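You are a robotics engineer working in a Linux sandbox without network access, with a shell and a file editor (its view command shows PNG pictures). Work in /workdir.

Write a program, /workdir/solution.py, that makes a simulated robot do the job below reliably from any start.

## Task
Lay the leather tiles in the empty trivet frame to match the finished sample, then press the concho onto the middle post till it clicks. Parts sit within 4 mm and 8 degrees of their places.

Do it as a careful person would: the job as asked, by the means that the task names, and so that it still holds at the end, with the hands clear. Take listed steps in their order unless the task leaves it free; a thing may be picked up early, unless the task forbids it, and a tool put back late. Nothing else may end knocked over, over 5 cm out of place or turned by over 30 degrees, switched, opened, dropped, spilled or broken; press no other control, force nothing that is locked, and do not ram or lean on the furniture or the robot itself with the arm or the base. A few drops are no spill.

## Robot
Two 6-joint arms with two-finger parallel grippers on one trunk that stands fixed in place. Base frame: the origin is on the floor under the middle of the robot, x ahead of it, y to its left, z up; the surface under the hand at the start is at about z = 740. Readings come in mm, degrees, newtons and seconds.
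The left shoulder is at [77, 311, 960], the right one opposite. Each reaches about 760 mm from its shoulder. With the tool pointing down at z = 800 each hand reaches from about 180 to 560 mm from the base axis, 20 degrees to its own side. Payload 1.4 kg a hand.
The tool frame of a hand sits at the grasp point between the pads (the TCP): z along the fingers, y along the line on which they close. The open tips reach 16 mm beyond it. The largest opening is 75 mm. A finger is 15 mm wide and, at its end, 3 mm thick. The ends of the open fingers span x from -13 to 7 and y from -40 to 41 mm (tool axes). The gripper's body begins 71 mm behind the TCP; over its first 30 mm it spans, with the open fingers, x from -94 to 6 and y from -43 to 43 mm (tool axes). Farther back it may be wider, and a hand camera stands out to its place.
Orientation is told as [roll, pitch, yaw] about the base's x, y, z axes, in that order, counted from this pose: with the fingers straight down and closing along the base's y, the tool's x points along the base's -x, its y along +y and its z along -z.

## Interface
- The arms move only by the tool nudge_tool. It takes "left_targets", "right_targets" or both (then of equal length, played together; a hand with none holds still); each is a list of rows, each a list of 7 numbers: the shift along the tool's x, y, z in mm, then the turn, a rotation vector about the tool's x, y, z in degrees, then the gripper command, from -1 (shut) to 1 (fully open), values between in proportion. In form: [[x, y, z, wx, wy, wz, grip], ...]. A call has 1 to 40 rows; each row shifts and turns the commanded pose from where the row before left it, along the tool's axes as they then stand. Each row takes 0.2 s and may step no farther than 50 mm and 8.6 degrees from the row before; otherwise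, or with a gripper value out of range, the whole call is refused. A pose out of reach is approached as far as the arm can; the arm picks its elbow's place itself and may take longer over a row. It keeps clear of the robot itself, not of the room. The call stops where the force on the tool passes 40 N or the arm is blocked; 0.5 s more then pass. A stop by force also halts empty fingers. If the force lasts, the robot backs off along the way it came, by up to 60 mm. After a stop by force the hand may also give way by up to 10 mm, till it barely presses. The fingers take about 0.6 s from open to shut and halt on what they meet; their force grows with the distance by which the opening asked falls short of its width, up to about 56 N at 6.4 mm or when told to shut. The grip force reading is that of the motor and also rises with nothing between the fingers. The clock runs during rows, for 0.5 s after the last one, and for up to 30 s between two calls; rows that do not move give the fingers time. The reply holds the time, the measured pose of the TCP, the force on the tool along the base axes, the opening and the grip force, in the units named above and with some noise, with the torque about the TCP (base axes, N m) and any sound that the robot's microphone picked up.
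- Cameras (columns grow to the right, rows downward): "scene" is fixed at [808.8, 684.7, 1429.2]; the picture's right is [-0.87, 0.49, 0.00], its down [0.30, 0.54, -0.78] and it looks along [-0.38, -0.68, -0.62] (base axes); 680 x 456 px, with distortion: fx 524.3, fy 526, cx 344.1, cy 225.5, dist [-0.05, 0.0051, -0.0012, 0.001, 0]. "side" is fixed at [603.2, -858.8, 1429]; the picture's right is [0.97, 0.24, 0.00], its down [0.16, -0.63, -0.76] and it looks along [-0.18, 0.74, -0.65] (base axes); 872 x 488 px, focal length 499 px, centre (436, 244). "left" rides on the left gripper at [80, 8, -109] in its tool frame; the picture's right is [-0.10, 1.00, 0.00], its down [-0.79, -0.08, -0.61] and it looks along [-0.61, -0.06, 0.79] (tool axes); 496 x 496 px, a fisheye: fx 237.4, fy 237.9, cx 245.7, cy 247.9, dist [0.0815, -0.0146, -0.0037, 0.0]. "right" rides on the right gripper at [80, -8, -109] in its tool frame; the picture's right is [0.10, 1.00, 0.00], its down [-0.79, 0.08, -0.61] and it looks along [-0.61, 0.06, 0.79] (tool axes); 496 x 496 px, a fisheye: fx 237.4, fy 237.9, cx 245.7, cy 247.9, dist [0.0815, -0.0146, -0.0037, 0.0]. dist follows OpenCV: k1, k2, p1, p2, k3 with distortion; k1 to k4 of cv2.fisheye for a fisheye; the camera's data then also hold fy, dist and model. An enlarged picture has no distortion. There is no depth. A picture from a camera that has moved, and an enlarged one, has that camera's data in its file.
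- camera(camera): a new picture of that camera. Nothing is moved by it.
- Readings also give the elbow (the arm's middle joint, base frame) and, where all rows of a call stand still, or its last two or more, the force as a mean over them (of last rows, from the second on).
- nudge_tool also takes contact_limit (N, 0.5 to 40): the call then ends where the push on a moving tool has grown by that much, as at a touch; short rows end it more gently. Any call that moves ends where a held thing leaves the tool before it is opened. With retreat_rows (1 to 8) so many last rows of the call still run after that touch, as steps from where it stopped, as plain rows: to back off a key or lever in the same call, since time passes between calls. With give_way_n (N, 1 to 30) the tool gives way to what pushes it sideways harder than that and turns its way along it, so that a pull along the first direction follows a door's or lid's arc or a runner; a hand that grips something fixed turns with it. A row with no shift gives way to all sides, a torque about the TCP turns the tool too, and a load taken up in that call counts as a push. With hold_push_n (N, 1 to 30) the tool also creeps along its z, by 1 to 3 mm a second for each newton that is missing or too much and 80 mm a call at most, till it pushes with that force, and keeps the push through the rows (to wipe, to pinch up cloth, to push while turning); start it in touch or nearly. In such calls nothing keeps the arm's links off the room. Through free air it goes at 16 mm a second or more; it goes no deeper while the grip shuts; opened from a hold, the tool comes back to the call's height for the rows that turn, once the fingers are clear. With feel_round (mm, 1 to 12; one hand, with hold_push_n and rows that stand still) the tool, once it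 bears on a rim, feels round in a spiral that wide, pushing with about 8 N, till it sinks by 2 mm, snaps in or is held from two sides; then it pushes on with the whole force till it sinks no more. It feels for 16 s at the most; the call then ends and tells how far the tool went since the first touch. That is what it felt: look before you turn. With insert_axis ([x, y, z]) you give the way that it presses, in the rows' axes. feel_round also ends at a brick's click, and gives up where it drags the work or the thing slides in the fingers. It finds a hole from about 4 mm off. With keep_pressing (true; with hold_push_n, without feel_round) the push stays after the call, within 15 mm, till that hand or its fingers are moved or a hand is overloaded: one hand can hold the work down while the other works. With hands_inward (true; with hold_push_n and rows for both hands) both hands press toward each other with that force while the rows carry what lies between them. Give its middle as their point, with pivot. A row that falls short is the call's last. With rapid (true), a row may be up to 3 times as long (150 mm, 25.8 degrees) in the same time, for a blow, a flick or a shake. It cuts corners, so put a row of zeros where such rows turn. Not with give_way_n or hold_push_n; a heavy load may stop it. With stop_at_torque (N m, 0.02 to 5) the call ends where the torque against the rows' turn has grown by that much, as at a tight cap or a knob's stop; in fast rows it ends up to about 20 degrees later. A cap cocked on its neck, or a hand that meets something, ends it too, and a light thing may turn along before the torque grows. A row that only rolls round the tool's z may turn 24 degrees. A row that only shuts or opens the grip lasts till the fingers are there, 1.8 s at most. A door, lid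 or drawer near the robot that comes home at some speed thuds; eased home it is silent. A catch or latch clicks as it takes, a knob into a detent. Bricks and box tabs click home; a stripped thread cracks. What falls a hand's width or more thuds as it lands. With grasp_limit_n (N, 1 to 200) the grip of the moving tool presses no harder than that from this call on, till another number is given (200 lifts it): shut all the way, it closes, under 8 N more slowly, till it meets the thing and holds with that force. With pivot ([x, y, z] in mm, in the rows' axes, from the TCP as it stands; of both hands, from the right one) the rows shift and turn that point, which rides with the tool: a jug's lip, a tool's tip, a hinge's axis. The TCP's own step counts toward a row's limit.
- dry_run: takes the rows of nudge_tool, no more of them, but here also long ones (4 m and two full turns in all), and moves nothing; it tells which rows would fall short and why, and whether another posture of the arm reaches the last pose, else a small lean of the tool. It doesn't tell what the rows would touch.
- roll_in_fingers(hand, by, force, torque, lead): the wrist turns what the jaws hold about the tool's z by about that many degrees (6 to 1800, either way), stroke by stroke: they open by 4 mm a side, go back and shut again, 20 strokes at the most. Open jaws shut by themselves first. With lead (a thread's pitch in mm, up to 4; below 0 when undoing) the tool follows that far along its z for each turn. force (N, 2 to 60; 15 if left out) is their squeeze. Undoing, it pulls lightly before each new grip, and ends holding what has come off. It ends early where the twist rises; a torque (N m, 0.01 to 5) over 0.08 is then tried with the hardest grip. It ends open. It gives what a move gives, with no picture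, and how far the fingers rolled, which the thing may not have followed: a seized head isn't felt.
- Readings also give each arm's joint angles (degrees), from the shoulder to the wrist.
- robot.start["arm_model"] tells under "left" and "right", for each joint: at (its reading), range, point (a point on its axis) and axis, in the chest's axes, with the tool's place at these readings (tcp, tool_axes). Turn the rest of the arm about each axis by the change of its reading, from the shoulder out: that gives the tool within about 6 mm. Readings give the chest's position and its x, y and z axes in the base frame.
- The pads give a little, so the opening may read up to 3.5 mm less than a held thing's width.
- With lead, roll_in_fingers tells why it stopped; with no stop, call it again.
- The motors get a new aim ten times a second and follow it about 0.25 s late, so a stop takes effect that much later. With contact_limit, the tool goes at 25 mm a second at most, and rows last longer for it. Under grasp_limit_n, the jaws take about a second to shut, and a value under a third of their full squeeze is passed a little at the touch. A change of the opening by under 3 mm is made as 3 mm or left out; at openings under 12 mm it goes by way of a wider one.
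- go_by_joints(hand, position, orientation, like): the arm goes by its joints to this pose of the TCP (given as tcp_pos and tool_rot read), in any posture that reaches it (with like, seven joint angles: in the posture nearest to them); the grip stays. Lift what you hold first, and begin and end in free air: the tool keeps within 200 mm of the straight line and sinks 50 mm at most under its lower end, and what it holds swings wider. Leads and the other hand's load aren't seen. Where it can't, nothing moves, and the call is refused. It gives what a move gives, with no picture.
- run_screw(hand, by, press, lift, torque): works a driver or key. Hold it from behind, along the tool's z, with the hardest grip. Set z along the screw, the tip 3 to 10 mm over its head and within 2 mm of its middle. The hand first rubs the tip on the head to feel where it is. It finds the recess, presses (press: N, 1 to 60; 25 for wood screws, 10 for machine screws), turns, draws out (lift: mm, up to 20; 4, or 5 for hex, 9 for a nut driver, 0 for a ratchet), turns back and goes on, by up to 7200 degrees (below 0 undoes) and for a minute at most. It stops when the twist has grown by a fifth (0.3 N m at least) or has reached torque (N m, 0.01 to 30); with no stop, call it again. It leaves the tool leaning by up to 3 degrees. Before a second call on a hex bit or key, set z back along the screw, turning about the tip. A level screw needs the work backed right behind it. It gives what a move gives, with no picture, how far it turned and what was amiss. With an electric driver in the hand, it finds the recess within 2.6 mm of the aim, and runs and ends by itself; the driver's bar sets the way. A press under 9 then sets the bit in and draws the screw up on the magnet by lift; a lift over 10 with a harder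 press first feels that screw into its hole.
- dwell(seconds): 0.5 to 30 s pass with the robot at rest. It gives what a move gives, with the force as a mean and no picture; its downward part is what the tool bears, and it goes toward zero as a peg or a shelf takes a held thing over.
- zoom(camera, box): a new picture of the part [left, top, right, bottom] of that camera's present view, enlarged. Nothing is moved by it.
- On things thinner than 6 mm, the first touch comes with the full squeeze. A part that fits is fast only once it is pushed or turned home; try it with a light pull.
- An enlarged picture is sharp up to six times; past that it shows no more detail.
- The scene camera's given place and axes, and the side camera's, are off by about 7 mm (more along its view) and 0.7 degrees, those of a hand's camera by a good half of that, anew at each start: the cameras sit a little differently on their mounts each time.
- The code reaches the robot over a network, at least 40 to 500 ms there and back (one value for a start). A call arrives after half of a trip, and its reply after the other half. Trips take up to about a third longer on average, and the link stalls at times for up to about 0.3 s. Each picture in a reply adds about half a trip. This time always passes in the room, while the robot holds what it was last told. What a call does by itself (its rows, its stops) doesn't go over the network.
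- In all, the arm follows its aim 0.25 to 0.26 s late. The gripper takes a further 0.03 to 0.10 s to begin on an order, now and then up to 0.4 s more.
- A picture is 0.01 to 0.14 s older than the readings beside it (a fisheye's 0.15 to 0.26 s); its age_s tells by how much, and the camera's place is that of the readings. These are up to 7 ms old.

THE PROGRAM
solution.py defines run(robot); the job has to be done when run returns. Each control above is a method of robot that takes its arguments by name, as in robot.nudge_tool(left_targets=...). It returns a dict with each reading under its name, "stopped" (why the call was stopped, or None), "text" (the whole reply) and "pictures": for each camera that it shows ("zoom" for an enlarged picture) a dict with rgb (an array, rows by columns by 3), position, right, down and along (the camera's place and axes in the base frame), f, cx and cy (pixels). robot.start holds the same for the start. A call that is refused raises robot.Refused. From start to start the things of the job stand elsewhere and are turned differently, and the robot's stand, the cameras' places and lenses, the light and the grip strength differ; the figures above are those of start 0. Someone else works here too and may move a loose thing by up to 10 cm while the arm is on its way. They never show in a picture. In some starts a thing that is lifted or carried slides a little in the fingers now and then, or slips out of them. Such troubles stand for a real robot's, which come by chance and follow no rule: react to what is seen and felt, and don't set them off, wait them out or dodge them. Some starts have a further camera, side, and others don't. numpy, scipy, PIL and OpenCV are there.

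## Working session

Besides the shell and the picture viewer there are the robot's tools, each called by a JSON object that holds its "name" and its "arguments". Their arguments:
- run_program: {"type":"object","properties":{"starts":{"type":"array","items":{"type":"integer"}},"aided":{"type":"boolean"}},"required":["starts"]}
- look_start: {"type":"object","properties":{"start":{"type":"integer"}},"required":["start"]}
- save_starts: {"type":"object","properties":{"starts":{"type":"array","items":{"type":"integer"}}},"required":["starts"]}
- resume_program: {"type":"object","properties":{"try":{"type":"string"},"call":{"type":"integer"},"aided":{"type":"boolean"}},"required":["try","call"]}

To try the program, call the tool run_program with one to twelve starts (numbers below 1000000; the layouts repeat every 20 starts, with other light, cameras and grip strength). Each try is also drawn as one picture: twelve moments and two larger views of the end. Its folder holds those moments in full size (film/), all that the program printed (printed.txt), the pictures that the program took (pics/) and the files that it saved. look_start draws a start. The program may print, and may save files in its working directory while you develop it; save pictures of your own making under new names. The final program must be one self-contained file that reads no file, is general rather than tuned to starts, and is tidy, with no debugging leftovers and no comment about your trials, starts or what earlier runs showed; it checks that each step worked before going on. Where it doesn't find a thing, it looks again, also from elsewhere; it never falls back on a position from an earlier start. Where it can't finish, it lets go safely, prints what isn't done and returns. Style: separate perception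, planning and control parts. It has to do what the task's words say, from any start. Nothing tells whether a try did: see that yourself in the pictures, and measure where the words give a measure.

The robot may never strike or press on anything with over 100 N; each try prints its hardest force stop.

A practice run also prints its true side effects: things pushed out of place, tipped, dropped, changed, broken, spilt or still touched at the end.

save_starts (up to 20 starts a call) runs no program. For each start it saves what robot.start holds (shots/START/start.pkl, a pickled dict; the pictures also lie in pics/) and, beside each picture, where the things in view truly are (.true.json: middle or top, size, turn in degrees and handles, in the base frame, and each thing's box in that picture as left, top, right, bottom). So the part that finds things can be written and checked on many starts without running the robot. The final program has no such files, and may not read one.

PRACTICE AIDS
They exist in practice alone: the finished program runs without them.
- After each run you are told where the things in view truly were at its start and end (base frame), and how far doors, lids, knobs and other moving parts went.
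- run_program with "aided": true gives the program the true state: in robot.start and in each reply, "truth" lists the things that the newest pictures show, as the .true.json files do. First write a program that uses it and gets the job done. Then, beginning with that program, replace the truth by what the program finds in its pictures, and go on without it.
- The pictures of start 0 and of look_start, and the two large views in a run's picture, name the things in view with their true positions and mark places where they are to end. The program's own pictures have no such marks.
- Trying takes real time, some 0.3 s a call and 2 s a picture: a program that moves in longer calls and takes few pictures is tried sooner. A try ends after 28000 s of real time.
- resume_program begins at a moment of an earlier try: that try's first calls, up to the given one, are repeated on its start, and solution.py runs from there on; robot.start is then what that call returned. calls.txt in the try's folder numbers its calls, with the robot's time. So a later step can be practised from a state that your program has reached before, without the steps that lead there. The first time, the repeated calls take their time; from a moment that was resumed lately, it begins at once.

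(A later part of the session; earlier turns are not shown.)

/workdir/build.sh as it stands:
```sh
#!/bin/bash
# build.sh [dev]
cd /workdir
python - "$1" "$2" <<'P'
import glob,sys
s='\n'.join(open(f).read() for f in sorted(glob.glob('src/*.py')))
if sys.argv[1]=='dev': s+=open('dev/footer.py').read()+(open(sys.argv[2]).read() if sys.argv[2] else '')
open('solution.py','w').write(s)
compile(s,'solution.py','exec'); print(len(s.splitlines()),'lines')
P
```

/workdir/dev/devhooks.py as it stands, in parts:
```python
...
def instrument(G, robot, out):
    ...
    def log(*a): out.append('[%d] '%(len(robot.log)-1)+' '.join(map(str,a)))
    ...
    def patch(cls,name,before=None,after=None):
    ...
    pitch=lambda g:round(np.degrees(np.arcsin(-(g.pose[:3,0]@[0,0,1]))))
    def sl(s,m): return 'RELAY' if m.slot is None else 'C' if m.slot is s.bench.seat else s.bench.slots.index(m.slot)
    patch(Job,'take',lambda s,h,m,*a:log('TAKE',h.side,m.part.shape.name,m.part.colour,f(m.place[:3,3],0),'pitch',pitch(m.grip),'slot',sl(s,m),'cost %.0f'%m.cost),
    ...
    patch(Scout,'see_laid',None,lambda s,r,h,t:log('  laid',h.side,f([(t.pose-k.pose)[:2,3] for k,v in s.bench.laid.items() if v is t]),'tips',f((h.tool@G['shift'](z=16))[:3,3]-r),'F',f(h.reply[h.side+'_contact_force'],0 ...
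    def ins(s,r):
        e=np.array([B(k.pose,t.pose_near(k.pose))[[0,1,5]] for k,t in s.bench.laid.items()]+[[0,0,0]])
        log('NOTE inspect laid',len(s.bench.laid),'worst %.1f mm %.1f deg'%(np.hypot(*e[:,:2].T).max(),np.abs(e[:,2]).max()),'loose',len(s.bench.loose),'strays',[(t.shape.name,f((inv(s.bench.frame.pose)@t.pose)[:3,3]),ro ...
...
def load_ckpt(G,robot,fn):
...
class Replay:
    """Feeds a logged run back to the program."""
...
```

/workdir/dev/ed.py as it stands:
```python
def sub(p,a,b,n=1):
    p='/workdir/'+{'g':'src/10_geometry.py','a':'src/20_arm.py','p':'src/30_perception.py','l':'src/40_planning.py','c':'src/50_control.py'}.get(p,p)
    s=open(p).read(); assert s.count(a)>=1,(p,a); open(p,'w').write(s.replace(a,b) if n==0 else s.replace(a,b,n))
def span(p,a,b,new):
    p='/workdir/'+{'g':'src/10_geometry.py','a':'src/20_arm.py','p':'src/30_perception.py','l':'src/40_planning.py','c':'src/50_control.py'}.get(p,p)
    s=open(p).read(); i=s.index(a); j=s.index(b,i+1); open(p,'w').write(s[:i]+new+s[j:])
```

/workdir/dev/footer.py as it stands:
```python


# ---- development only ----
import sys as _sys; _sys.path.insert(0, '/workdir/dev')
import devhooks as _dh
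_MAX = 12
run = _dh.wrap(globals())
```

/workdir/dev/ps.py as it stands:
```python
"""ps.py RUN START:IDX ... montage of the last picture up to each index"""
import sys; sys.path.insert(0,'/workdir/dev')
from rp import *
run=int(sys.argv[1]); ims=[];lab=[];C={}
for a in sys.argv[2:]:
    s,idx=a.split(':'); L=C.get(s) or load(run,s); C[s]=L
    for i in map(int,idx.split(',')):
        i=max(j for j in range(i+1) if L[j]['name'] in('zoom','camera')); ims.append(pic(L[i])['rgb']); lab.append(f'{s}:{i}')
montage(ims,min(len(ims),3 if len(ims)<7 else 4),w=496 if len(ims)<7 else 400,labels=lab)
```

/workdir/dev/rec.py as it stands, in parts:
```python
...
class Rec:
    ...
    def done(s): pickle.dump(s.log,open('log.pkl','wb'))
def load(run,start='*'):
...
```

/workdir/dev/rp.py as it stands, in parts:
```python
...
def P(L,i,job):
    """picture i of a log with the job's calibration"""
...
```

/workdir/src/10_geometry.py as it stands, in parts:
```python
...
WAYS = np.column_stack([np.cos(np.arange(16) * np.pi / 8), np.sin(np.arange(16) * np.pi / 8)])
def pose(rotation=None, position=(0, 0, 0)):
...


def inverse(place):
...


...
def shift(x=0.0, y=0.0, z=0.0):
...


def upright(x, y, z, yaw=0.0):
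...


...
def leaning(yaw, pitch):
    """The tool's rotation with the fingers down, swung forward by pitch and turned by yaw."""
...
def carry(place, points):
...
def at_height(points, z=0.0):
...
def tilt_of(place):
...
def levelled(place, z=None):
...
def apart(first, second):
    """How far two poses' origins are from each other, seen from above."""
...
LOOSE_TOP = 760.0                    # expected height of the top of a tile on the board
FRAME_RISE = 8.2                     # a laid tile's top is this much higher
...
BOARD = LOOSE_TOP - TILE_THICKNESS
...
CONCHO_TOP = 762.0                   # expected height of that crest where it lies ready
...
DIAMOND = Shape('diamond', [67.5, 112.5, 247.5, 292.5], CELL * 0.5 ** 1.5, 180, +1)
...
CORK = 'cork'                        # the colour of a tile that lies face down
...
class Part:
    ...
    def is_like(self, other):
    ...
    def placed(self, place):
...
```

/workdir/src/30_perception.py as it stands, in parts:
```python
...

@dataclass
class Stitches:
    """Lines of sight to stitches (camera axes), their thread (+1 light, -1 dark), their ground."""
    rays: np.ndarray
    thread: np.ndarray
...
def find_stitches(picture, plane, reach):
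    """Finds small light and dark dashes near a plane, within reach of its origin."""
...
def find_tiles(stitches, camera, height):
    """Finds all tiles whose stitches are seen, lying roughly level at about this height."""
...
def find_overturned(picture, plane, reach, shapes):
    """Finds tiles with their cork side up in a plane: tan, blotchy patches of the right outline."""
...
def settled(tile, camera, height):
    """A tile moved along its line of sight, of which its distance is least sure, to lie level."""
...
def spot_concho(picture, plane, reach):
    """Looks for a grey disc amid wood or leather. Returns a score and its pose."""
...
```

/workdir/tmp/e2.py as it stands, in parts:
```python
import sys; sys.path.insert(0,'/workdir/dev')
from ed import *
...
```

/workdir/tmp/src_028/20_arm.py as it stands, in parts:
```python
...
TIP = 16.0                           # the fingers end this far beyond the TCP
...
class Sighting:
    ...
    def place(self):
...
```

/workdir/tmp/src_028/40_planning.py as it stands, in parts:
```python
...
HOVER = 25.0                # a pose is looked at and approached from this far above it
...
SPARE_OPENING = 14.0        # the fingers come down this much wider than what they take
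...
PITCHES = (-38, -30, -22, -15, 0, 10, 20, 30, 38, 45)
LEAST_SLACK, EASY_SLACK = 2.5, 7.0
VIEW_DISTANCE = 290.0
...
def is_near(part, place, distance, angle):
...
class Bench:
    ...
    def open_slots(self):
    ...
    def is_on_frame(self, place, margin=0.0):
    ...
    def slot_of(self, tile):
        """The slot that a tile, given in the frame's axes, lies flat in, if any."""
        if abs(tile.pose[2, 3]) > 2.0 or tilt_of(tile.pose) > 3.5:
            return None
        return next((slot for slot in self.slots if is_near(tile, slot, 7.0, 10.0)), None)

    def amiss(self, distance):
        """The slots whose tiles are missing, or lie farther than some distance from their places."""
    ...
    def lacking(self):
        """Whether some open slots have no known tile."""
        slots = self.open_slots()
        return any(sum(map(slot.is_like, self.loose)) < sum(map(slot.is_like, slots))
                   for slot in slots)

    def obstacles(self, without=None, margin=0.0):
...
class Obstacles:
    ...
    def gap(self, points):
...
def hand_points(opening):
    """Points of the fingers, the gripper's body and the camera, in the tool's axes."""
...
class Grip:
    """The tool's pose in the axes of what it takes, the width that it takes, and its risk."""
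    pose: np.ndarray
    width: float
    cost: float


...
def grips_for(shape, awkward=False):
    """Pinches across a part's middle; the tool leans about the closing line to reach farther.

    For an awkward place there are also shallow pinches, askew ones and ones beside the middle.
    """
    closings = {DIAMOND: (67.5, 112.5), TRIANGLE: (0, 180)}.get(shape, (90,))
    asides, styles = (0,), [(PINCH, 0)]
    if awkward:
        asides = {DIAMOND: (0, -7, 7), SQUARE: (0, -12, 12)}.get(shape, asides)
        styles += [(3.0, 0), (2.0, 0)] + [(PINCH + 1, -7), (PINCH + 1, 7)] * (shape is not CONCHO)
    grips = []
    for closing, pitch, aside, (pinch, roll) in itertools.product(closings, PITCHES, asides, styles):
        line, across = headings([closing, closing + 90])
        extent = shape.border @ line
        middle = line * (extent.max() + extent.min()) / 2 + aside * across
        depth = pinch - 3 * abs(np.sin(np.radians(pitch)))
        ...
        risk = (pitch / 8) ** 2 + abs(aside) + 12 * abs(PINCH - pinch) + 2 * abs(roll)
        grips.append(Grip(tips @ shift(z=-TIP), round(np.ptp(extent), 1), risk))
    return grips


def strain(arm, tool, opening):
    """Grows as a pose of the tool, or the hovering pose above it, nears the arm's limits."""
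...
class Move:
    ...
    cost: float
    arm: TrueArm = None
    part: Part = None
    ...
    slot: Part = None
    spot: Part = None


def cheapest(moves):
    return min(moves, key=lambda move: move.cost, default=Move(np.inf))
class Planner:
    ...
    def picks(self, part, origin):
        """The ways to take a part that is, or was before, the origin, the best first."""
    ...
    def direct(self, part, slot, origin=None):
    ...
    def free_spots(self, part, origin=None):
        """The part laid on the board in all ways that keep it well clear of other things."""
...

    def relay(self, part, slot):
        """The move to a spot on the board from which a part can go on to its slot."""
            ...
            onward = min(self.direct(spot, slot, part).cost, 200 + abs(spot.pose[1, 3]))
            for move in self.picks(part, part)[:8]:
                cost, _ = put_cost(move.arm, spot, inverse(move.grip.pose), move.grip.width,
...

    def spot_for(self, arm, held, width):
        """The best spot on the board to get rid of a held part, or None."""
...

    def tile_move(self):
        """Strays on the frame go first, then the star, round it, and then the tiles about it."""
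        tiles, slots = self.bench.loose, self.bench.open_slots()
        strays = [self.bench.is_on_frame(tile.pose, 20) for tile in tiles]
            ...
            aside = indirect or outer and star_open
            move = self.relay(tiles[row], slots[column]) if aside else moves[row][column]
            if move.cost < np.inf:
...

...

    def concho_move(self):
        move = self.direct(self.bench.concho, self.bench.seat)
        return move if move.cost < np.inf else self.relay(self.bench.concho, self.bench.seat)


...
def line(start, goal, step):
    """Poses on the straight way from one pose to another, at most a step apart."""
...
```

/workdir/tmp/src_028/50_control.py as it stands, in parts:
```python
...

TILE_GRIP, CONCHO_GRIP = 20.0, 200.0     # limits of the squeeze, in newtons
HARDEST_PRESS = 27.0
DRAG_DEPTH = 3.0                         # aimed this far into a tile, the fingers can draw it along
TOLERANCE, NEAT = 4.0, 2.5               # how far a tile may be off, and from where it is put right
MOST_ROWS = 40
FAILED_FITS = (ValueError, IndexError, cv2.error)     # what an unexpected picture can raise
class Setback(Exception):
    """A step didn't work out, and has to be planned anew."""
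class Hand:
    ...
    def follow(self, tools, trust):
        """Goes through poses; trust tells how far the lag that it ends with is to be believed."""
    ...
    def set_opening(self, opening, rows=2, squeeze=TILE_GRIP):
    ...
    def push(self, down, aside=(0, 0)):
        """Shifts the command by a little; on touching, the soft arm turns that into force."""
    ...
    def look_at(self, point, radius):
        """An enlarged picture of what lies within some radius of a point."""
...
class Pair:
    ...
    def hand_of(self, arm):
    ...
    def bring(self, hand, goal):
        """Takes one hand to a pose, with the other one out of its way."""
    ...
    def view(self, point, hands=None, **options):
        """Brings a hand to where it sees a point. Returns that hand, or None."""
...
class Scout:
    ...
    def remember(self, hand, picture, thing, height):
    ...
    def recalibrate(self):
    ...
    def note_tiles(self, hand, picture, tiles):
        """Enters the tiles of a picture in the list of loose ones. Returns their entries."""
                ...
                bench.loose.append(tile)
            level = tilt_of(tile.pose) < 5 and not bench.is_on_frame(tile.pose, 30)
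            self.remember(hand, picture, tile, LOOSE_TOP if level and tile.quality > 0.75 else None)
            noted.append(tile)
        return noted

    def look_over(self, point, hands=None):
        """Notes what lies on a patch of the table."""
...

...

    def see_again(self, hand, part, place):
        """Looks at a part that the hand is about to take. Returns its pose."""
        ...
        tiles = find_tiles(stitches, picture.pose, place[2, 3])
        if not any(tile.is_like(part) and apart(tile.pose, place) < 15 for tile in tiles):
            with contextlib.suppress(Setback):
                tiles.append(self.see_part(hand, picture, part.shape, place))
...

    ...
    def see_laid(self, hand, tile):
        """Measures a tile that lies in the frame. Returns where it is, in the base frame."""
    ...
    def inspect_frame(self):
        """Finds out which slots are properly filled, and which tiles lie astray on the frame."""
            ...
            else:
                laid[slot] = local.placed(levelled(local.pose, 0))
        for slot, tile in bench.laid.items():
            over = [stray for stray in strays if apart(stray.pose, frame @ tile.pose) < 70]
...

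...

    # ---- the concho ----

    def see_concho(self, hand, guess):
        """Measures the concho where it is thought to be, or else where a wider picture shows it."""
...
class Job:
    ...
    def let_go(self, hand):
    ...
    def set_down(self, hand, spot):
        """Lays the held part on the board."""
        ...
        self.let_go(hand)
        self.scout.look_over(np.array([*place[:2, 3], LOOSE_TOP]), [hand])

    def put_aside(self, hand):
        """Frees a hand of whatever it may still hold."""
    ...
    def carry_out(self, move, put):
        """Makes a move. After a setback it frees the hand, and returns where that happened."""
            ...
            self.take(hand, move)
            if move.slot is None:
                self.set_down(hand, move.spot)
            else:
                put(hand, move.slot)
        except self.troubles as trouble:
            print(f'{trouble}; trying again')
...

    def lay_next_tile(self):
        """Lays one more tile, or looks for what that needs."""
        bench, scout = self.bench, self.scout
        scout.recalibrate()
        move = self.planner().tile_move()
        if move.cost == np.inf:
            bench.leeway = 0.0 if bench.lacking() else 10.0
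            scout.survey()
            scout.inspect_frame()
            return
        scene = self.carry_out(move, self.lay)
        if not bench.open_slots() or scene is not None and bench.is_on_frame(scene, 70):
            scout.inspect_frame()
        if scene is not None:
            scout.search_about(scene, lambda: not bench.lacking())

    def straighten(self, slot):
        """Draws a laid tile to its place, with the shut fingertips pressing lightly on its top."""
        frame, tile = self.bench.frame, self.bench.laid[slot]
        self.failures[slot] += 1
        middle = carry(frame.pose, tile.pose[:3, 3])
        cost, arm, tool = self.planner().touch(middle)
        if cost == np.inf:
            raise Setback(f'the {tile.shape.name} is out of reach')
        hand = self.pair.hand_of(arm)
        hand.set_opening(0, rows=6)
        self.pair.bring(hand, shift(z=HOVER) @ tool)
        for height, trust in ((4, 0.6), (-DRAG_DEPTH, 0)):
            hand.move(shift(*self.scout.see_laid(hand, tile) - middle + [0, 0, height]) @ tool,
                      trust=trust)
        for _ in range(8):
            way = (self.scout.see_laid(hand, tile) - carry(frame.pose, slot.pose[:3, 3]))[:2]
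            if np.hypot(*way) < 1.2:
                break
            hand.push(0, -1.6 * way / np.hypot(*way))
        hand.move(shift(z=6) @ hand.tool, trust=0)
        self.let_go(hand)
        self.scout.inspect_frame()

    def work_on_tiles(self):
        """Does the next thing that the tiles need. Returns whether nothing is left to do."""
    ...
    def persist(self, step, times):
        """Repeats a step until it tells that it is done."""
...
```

```bash
cd /workdir && cat > tmp/e3.py <<'E'
import sys; sys.path.insert(0,'/workdir/dev')
from ed import *
# ---- planning
sub('l',"""LEAST_SLACK, EASY_SLACK""","""TUMBLE_FROM, TUMBLE_TO = -30, 45     # the pitches between which a tile is stood on its end
LEAST_SLACK, EASY_SLACK""")
sub('l',"""        if abs(tile.pose[2, 3]) > 2.0 or tilt_of(tile.pose) > 3.5:
            return None
        return next((slot for slot in self.slots if is_near(tile, slot, 7.0, 10.0)), None)
""","""        if not -6.0 < tile.pose[2, 3] < 2.5 or tilt_of(tile.pose) > 3.5:
            return None
        return next((slot for slot in self.slots if is_near(tile, slot, 10.0, 7.5)), None)
""")
sub('l','''        """Whether some open slots have no known tile."""
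        slots = self.open_slots()
        return any(sum(map(slot.is_like, self.loose)) < sum(map(slot.is_like, slots))
                   for slot in slots)
''','''        """The shapes of the open slots that have no known tile."""
        slots = self.open_slots()
        return {slot.shape for slot in slots
                if sum(map(slot.is_like, self.loose)) < sum(map(slot.is_like, slots))}

    def overturned(self):
        return [tile for tile in self.loose if tile.colour == CORK]
''')
sub('l','''    """The tool's pose in the axes of what it takes, the width that it takes, and its risk."""
    pose: np.ndarray
''','''    """The tool's pose in the axes of what it takes, its pitch, the width it takes, and its risk."""
    pose: np.ndarray
    pitch: float
''')
sub('l',"Grip(tips @ shift(z=-TIP), round(","Grip(tips @ shift(z=-TIP), pitch, round(")
sub('l','''@dataclass
class Move:
    """A part to take, by which arm and grip, and the slot or the spot on the board to put it in."""
''','''def tumble(shape, grip, spot):
    """The tool's poses that set a held tile on its end, and roll it over that end onto a spot."""
    tips, downward = carry(grip.pose, [0, 0, TIP]), grip.pose[:2, 0]
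    length = ((shape.border - tips[:2]) @ downward).max() / np.linalg.norm(downward)
    leans = np.radians(np.linspace(TUMBLE_TO - grip.pitch - 90, 42, 14))
    return [spot @ pose(leaning(0, TUMBLE_TO), (length * (1 - np.sin(lean)), 0, length * np.cos(lean)))
            @ shift(z=-TIP) for lean in leans]


@dataclass
class Move:
    """A part to take, by which arm and grip, and its slot, its spot on the board, or its tumble."""
''')
sub('l',"""    spot: Part = None

""","""    spot: Part = None
    path: list = None

""")
span('l','''    def relay(self, part, slot):''','''            for move in self.picks(part, part)[:8]:''','''    def relay(self, part, next_move):
        """The move to a spot on the board from which a part can best go on by some next move."""
        moves = []
        for spot in self.free_spots(part, part) if self.picks(part, part) else ():
            onward = min(next_move(spot).cost, 200 + abs(spot.pose[1, 3]))
''')
sub('l','''    def spot_for(self''','''    def detour(self, part, slot):
        return self.relay(part, lambda spot: self.direct(spot, slot, part))

    def turn_over(self, tile):
        """The move that turns a tile face up, or that takes it to where it can be turned."""
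        def steep_picks(part):
            return [move for move in self.picks(part, tile) if move.grip.pitch <= TUMBLE_FROM]

        moves, obstacles = [], self.obstacles(tile)
        area = at_height(list(itertools.product(range(-45, 46, 15), (-25, 0, 25))), 2)
        spots = [upright(*spot[:2, 3], BOARD, yaw)
                 for spot in self.bench.spots for yaw in range(0, 360, 30)]
        for move, spot in itertools.product(steep_picks(tile)[:3], spots):
            path, opening = tumble(tile.shape, move.grip, spot), move.grip.width + SPARE_OPENING
            swept = [carry(spot, area)] + [carry(tool, hand_points(opening)) for tool in path[::13]]
            if obstacles.gap(np.vstack(swept)) > 5:
                cost = max(strain(move.arm, tool, opening) for tool in (path[0], path[-1]))
                moves.append(replace(move, path=path, cost=move.cost + cost))
        if cheapest(moves).cost < np.inf:
            return cheapest(moves)
        return self.relay(tile, lambda spot: cheapest(steep_picks(spot)))

    def spot_for(self''')
sub('l','''        """Strays on the frame go first, then the star, round it, and then the tiles about it."""
''','''        """Overturned tiles and strays on the frame go first, then the star, then the tiles about it."""
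        for move in map(self.turn_over, self.bench.overturned()):
            if move.cost < np.inf:
                return move
''')
sub('l',"move = self.relay(tiles[row], slots[column])","move = self.detour(tiles[row], slots[column])")
sub('l',"else self.relay(self.bench.concho, self.bench.seat)","else self.detour(self.bench.concho, self.bench.seat)")
sub('l','''    def concho_move(self):''','''    def way_out(self, tile):
        """The shift that takes a tile which cannot be gripped to its slot, or else into the open."""
        for slot in filter(tile.is_like, self.bench.open_slots()):
            way = (self.bench.frame.pose @ slot.pose - tile.pose)[:2, 3]
            if np.hypot(*way) < 20:
                return way
        outline = np.vstack(np.linspace(tile.shape.outline, np.roll(tile.shape.outline, 1, 0), 8))
        edge, obstacles = carry(tile.pose, at_height(outline, 2 - tile.shape.thickness)), self.obstacles(tile)

        def room(way):
            gaps = [obstacles.gap(edge + [*way * part, 0]) for part in np.linspace(0, 1, 9)]
            return min(gaps[-1], 15) - np.hypot(*way) / 20 + 10 * min(min(gaps) - min(gaps[0], 1), 0)

        return max(np.vstack([length * WAYS for length in (12, 25, 40, 60)]), key=room)

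    def concho_move(self):''')
# ---- control
sub('c',"TILE_GRIP, CONCHO_GRIP = 20.0, 200.0     # limits of the squeeze, in newtons\n","TILE_GRIP, CONCHO_GRIP = 20.0, 200.0     # limits of the squeeze, in newtons\nHINGE_GRIP = 5.0                         # held so lightly, a tile can swivel in the fingers\n")
sub('c',"""TOLERANCE, NEAT = 4.0, 2.5               # how far a tile may be off, and from where it is put right
""","""TOLERANCE = 4.0                          # how far a tile may be off
NEAT, IN_THE_WAY = 2.5, 3.3              # from so far off it is put right: in the end, and at once
""")
sub('c',"""            level = tilt_of(tile.pose) < 5 and not bench.is_on_frame(tile.pose, 30)
            self.remember(hand, picture, tile, LOOSE_TOP if level and tile.quality > 0.75 else None)
""","""            level = tilt_of(tile.pose) < 5 and not bench.is_on_frame(tile.pose, 30)
            sure = tile.quality > 0.75 and tile.colour != CORK
            self.remember(hand, picture, tile, LOOSE_TOP if level and sure else None)
""")
span('c','''    def look_over(self''','''    def see_again(''','''    def look_over(self, point, hands=None, lost=()):
        """Notes what lies on a patch of the table; tiles of the lost shapes may lie face down."""
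        hand = self.pair.view(point, hands)
        if hand is None:
            return
        picture = hand.look_at(point, 125)
        tiles = find_tiles(find_stitches(picture, shift(*point), 160), picture.pose, LOOSE_TOP)
        for tile in find_overturned(picture, shift(*point), 160, lost):
            if not any(apart(tile.pose, other.pose) < 10 for other in tiles):
                rise = FRAME_RISE * self.bench.is_on_frame(tile.pose)
                tiles.append(settled(tile, picture.pose, LOOSE_TOP + rise))
        self.note_tiles(hand, picture, tiles)
        self.glints.append(spot_concho(picture, shift(*point[:2], CONCHO_TOP), 160))

    def look_for(self, place):
        self.look_over(np.array([max(place[0, 3], 230), place[1, 3], LOOSE_TOP]),
                       lost=self.bench.lacking())

    def survey(self, lost=()):
        """Looks over the whole table afresh, patch by patch, each time from other places."""
        dx, dy = ((0, 0), (-60, 70), (50, -60))[self.surveys % 3]
        self.surveys += 1
        self.bench.loose = []
        for hand in self.pair.hands:
            for row, y in enumerate((510, 340, 170, 0)):
                for x in (270, 410, 550, 690)[::-1 if row % 2 else 1]:
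                    self.look_over(np.array([x + dx, (y + dy) * hand.outward, LOOSE_TOP]), [hand], lost)
                self.recalibrate()

    def search_about(self, place, done):
        """Looks round a place where something was lost, until it has turned up."""
        for dx, dy in ((0, 0), (-80, 80), (80, 80), (80, -80), (-80, -80)):
            if not done():
                self.look_for(shift(dx, dy) @ place)

''')
sub('c',"""        if not any(tile.is_like(part) and apart(tile.pose, place) < 15 for tile in tiles):
""","""        if part.colour == CORK:
            tiles += find_overturned(picture, place, 45, [part.shape])
        elif not any(tile.is_like(part) and apart(tile.pose, place) < 15 for tile in tiles):
""")
sub('c',"""                laid[slot] = local.placed(levelled(local.pose, 0))
        for slot, tile in bench.laid""","""                laid[slot] = settled(local, inverse(frame) @ picture.pose, 0)
        for slot, tile in bench.laid""")
sub('c',"""        self.scout.look_over(np.array([*place[:2, 3], LOOSE_TOP]), [hand])

""",'''        self.scout.look_for(place)

    def roll_over(self, hand, path):
        """Sets the held tile on its end, and rolls it over that end until it falls face up."""
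        self.pair.bring(hand, shift(z=HOVER) @ path[0])
        hand.set_opening(0, rows=4, squeeze=HINGE_GRIP)
        hand.move(shift(z=8) @ path[0])
        hand.follow(line(hand.tool, shift(z=-DRAG_DEPTH) @ path[0], 2)
                    + [shift(z=-DRAG_DEPTH) @ tool for tool in path], trust=0)
        self.let_go(hand)
        self.scout.look_for(path[-1])

''')
sub('c',"""            if move.slot is None:
                self.set_down(hand, move.spot)
            else:
                put(hand, move.slot)
""","""            if move.slot is not None:
                put(hand, move.slot)
            elif move.spot is not None:
                self.set_down(hand, move.spot)
            else:
                self.roll_over(hand, move.path)
""")
span('c','''    def lay_next_tile(self):''','''    # ---- the concho ----

    def thread_on''','''    def lay_next_tile(self):
        """Lays one more tile, or does what that needs."""
        bench, scout = self.bench, self.scout
        scout.recalibrate()
        planner = self.planner()
        move = planner.tile_move()
        if move.cost < np.inf:
            scene = self.carry_out(move, self.lay)
            if not bench.open_slots() or scene is not None and bench.is_on_frame(scene, 70):
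                scout.inspect_frame()
            if scene is not None:
                scout.search_about(scene, lambda: not bench.lacking() or bench.overturned())
            return
        for tile in bench.loose:
            if not planner.picks(tile, tile) and self.failures[tile] < 2:
                return self.draw_out(tile, planner.way_out(tile))
        bench.leeway = 0.0 if bench.lacking() else 10.0
        scout.survey(bench.lacking())
        scout.inspect_frame()

    def touch(self, middle, see):
        """Sets a hand's shut fingertips lightly on a tile, steering by sight. Returns that hand."""
        cost, arm, tool = self.planner().touch(middle)
        if cost == np.inf:
            raise Setback('a tile is out of reach')
        hand = self.pair.hand_of(arm)
        hand.set_opening(0, rows=6)
        self.pair.bring(hand, shift(z=HOVER) @ tool)
        for height, trust in ((4, 0.6), (-DRAG_DEPTH, 0)):
            hand.move(shift(*see(hand) - middle + [0, 0, height]) @ tool, trust=trust)
        return hand

    def lift_off(self, hand):
        hand.move(shift(z=6) @ hand.tool, trust=0)
        self.let_go(hand)

    def draw_out(self, tile, way):
        """Draws a tile along that the fingers cannot get round."""
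        self.failures[tile] += 1
        hand = self.touch(tile.pose[:3, 3], lambda hand: self.scout.see_again(hand, tile, tile.pose)[:3, 3])
        hand.push(0, way + 3 * way / np.hypot(*way))
        self.lift_off(hand)
        self.bench.loose.remove(tile)
        self.scout.inspect_frame()
        self.scout.look_for(shift(*way) @ tile.pose)

    def straighten(self, slot):
        """Draws a laid tile to its place."""
        frame, tile = self.bench.frame, self.bench.laid[slot]
        self.failures[slot] += 1
        hand = self.touch(carry(frame.pose, tile.pose[:3, 3]), lambda hand: self.scout.see_laid(hand, tile))
        for _ in range(12):
            way = (self.scout.see_laid(hand, tile) - carry(frame.pose, slot.pose[:3, 3]))[:2]
            if np.hypot(*way) < 1.2:
                break
            hand.push(0, -1.6 * way / np.hypot(*way))
        self.lift_off(hand)
        self.scout.inspect_frame()

    def work_on_tiles(self):
        """Does the next thing that the tiles need. Returns whether nothing is left to do."""
        bench = self.bench
        for slot in bench.amiss(IN_THE_WAY if bench.open_slots() else NEAT):
            if slot in bench.laid and self.failures[slot] < (2 if bench.open_slots() else 3):
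                self.straighten(slot)
                return False
        if not bench.open_slots():
            return True
        self.lay_next_tile()
        return False

''')
E
python tmp/e3.py; sed -i "s/def sl(s,m): return 'RELAY' if/def sl(s,m): return 'TUMBLE' if m.path else 'RELAY' if/" dev/devhooks.py
python - <<'P'
import sys; sys.path.insert(0,'/workdir/dev')
from ed import *
sub('dev/devhooks.py',"    def ins(s,r):","""    patch(Job,'draw_out',lambda s,t,w:log('NOTE draw_out',t.shape.name,t.colour,f(t.pose[:3,3]),'way',f(w)))
    patch(Job,'roll_over',None,lambda s,r,h,p:log('NOTE rolled',f(p[-1][:3,3]),'overturned',len(s.bench.overturned()),'lacking',len(s.bench.lacking())))
    def ins(s,r):""")
P
cat > tmp/x4.py <<'E'
_RESUME=('029_start137',409)
def _resume(job,name,args):
    job.failures.clear()
    job.scout.surveys=1
    job.scout.look_for(shift(390,-85))
    _log('NOTE overturned',[t.pose[:3,3] for t in job.bench.overturned()])
    for _ in range(4):
        if job.bench.overturned(): job.persist(job.work_on_tiles,1)
    _log('NOTE end',[t.pose[:3,3] for t in job.bench.overturned()],job.bench.lacking())
E
./build.sh dev tmp/x4.py; ls runs/029_start1{37,39,40,34,38,41} | grep -E "ckpt|:" | tr '\n' ' ' | sed 's/ckpt_//g; s/.pkl//g'
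```

```text
2164 lines
runs/029_start134: 101 1049 1076 1145 1168 1195 121 1261 1326 1391 1418 1480 150 1543 1607 1673 1766 177 1840 1904 1989 2049 205 2136 2198 2264 2328 233 2428 302 370 436 462 489 555 571 636 663 737 811 877 945 982 runs/029_start137: 120 149 166 170 195 223 248 285 308 339 409 477 545 613 681 749 817 93 runs/029_start138: 126 144 153 174 191 208 231 249 278 305 323 338 353 373 404 436 505 573 641 709 777 845 913 95 runs/029_start139: 100 129 158 183 208 241 273 299 332 358 428 494 562 630 696 764 832 runs/029_start140: 1038 1106 119 151 197 218 246 272 300 321 345 374 404 421 450 472 503 535 563 589 612 629 698 766 834 902 96 970 runs/029_start141: 114 121 146 172 198 216 247 271 305 325 353 380 401 423 445 514 582 650 718 786 854 922 95 
```

{"name": "resume_program", "arguments": {"try": "029_start137", "call": 409, "aided": true}}

```text
start 137: the program ran to its end; ended at 801 s after 3 calls; force stops 0; side effects: none; picture: runs/030_start137/film.png
truly, at the start (base frame, mm): leather diamond tile middle [312.0, 284.0, 754.0], turned -20.0 degrees; leather diamond tile middle [526.0, -280.0, 754.0], turned 179.0 degrees; leather diamond tile middle [385.0, -255.0, 754.0], turned -84.0 degrees; leather diamond tile middle [347.0, 418.0, 754.0], turned -125.0 degrees; leather diamond tile middle [229.0, 347.0, 754.0], turned 94.0 degrees; leather diamond tile middle [470.0, -140.0, 754.0], turned -83.0 degrees; leather diamond tile middle [409.0, 229.0, 754.0], turned 140.0 degrees; leather diamond tile middle [254.0, -266.0, 754.0], turned -173.0 degrees; leather triangle tile middle [453.0, 381.0, 754.0], turned -122.0 degrees; leather triangle tile middle [556.0, 388.0, 754.0], turned -97.0 degrees; leather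 triangle tile middle [406.0, -143.0, 754.0], turned -147.0 degrees; leather triangle tile middle [419.0, -344.0, 754.0], turned 52.0 degrees; leather square tile middle [547.0, 229.0, 754.0], turned 8.0 degrees; leather square tile middle [215.0, 230.0, 754.0], turned -46.0 degrees; leather square tile middle [215.0, -140.0, 754.0], turned -45.0 degrees; leather square tile middle [331.0, -351.0, 754.0], turned -114.0 degrees
truly, at the end (base frame, mm): leather diamond tile middle [359.0, 83.0, 762.0], turned -67.0 degrees; leather diamond tile middle [359.0, 7.0, 762.0], turned -112.0 degrees; leather diamond tile middle [390.0, 8.0, 762.0], turned -68.0 degrees; leather diamond tile middle [391.0, 83.0, 762.0], turned -113.0 degrees; leather diamond tile middle [335.0, 31.0, 762.0], turned -158.0 degrees; leather diamond tile middle [390.0, -85.0, 754.0], turned -11.0 degrees; leather diamond tile middle [414.0, 59.0, 762.0], turned -157.0 degrees; leather diamond tile middle [336.0, 62.0, 762.0], turned 157.0 degrees; leather triangle tile middle [453.0, 381.0, 754.0], turned -122.0 degrees; leather triangle tile middle [556.0, 388.0, 754.0], turned -98.0 degrees; leather triangle tile middle [406.0, -143.0, 754.0], turned -147.0 degrees; leather triangle tile middle [419.0, -344.0, 754.0], turned 52.0 degrees; leather square tile middle [547.0, 229.0, 754.0], turned 8.0 degrees; leather square tile middle [215.0, 230.0, 754.0], turned -46.0 degrees; leather square tile middle [215.0, -140.0, 754.0], turned -45.0 degrees; leather square tile middle [331.0, -351.0, 754.0], turned -114.0 degrees
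calls 4 real 4 s
```

```bash
cd /workdir && cat runs/030_start137/trace.txt; python dev/ps.py 30 137:3
```

```text
[3] NOTE overturned []
[3] NOTE end [] {<<run_path>.Shape object at 0x7fea2cdcc6e0>}
```

View /workdir/tmp/a.png

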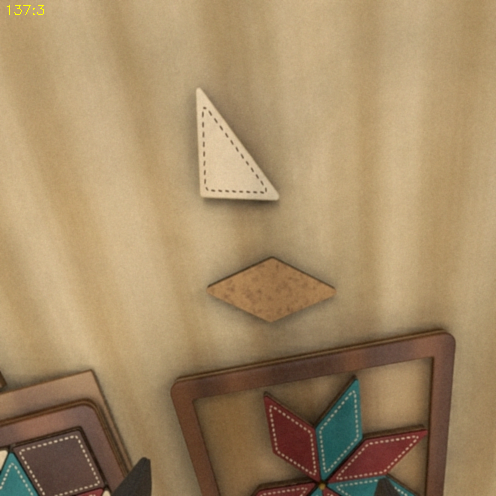

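```bash
cd /workdir && cat > tmp/k7.py <<'E'
import sys; sys.path.insert(0,'/workdir/dev')
from rp import *
L=load(30,137); job=devhooks.load_ckpt(core.__dict__,devhooks.Replay(L),'runs/029_start137/ckpt_409.pkl')[0]
p=P(L,3,job)
o=core.fit_patch
def fp(shape,unlike,c,step):
    r=o(shape,unlike,c,step); fr=sys._getframe(1).f_locals
    print(c,(fr['low']+step*c+[390,-85]).round(),'%.2f'%r[0],r[1],np.percentile(fr['blotches'][r[3]],75),np.ptp(np.percentile(fr['green'][r[3]],[3,97]))); return r
core.fit_patch=fp
print(find_overturned(p,shift(390,-85,760),160,{DIAMOND}))
E
python tmp/k7.py
```

```text
[113 500] [248.  66.] 0.34 [123 482] 0.01279211 0.06721495628356955
[116 465] [250.  41.] 0.36 [124 463] 0.01302731 0.0614677095413203
[123 400] [255.  -4.] 0.47 [129 430] 0.010556102 0.07916973590850862
[156 244] [ 278. -114.] 0.49 [162 242] 0.009893894 0.06869432926178032
[306 297] [383. -76.] 0.66 [304 277] 0.033625007 0.18998525142669642
[347 339] [412. -47.] 0.64 [361 341] 0.027970314 0.5169036960601803
[358 418] [420.   8.] 0.57 [342 436] 0.008634567 0.268535223007202
[368 384] [427. -16.] 0.58 [360 396] 0.014282346 0.10819123268127395
[393 450] [444.  31.] 0.47 [399 420] 0.022087455 0.5616617631912231
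[393 451] [444.  31.] 0.46 [399 421] 0.022193909 0.5575502014160163
[393 452] [444.  32.] 0.44 [397 424] 0.02729857 0.5422490882873534
[394 450] [445.  31.] 0.47 [400 420] 0.020352483 0.5540502643585201
[394 451] [445.  31.] 0.44 [400 421] 0.020670295 0.546375231742859
[394 452] [445.  32.] 0.42 [400 430] 0.019192934 0.5482988262176507
[395 450] [445.  31.] 0.45 [399 420] 0.022087455 0.5616617631912231
[395 451] [445.  31.] 0.45 [399 421] 0.022193909 0.5575502014160163
[395 452] [445.  32.] 0.42 [397 424] 0.02729857 0.5422490882873534
[442 434] [478.  19.] 0.50 [430 404] 0.009386182 0.20552011966705308
[444 373] [480. -23.] 0.55 [472 389] 0.03157711 0.8278037071228024
[]
```

```bash
cd /workdir && ls && ls src dev tmp | head -150 && wc -l src/*.py && cat build.sh
```

```text
build.sh
dev
pics
runs
shots
solution.py
src
start0
tmp
dev:
__pycache__
base.py
cal1.py
cal2.py
cal3.py
cal4.py
cam.py
core.py
devhooks.py
ed.py
exp1.py
exp2.py
exp3.py
exp4.py
exp5.py
explib.py
ffl.py
fin.py
footer.py
jd.py
kin.py
lm.py
mont.py
ps.py
rec.py
rp.py
sm.py
ss.sh
tr.py

src:
10_geometry.py
20_arm.py
30_perception.py
40_planning.py
50_control.py

tmp:
30_old.py
R.pkl
R2.pkl
S.pkl
a.png
b.png
c1.py
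c2.py
c3.py
c4.py
c5.py
c6.py
c7.py
c8.py
c9.py
cal1.pkl
cal4.pkl
clean_028.py
collect.py
cork.pkl
delta.pkl
e1.py
e2.py
e3.py
ff_22_101.pkl
ff_22_110.pkl
ff_22_111.pkl
ff_22_112.pkl
ff_22_114.pkl
ff_22_115.pkl
ff_22_116.pkl
ff_22_117.pkl
ff_22_118.pkl
ff_22_119.pkl
ff_23.pkl
k1.py
k2.py
k3.py
k4.py
k5.py
k6.py
k7.py
keep.pkl
moves.pkl
o1.txt
o2.txt
r.py
sampleT.pkl
scene_0.png
scene_12.png
scene_18.png
scene_6.png
src_028
t1.py
t10.py
t11.py
t12.py
t13.py
t14.py
t15.py
t16.py
t17.py
t18.py
t19.py
t2.py
t20.py
t21.py
t22.py
t23.py
t3.py
t4.py
t5.py
t6.py
t7.py
t8.py
t9.py
u1.py
u10.py
u2.pkl
u2.py
u3.py
u4.py
u5.py
u6.py
u7.py
u8.py
u9.py
x1.py
x2.py
x3.py
x4.py
   203 src/10_geometry.py
   167 src/20_arm.py
   527 src/30_perception.py
   439 src/40_planning.py
   808 src/50_control.py
  2144 total
#!/bin/bash
# build.sh [dev]
cd /workdir
python - "$1" "$2" <<'P'
import glob,sys
s='\n'.join(open(f).read() for f in sorted(glob.glob('src/*.py')))
if sys.argv[1]=='dev': s+=open('dev/footer.py').read()+(open(sys.argv[2]).read() if sys.argv[2] else '')
open('solution.py','w').write(s)
compile(s,'solution.py','exec'); print(len(s.splitlines()),'lines')
P
```

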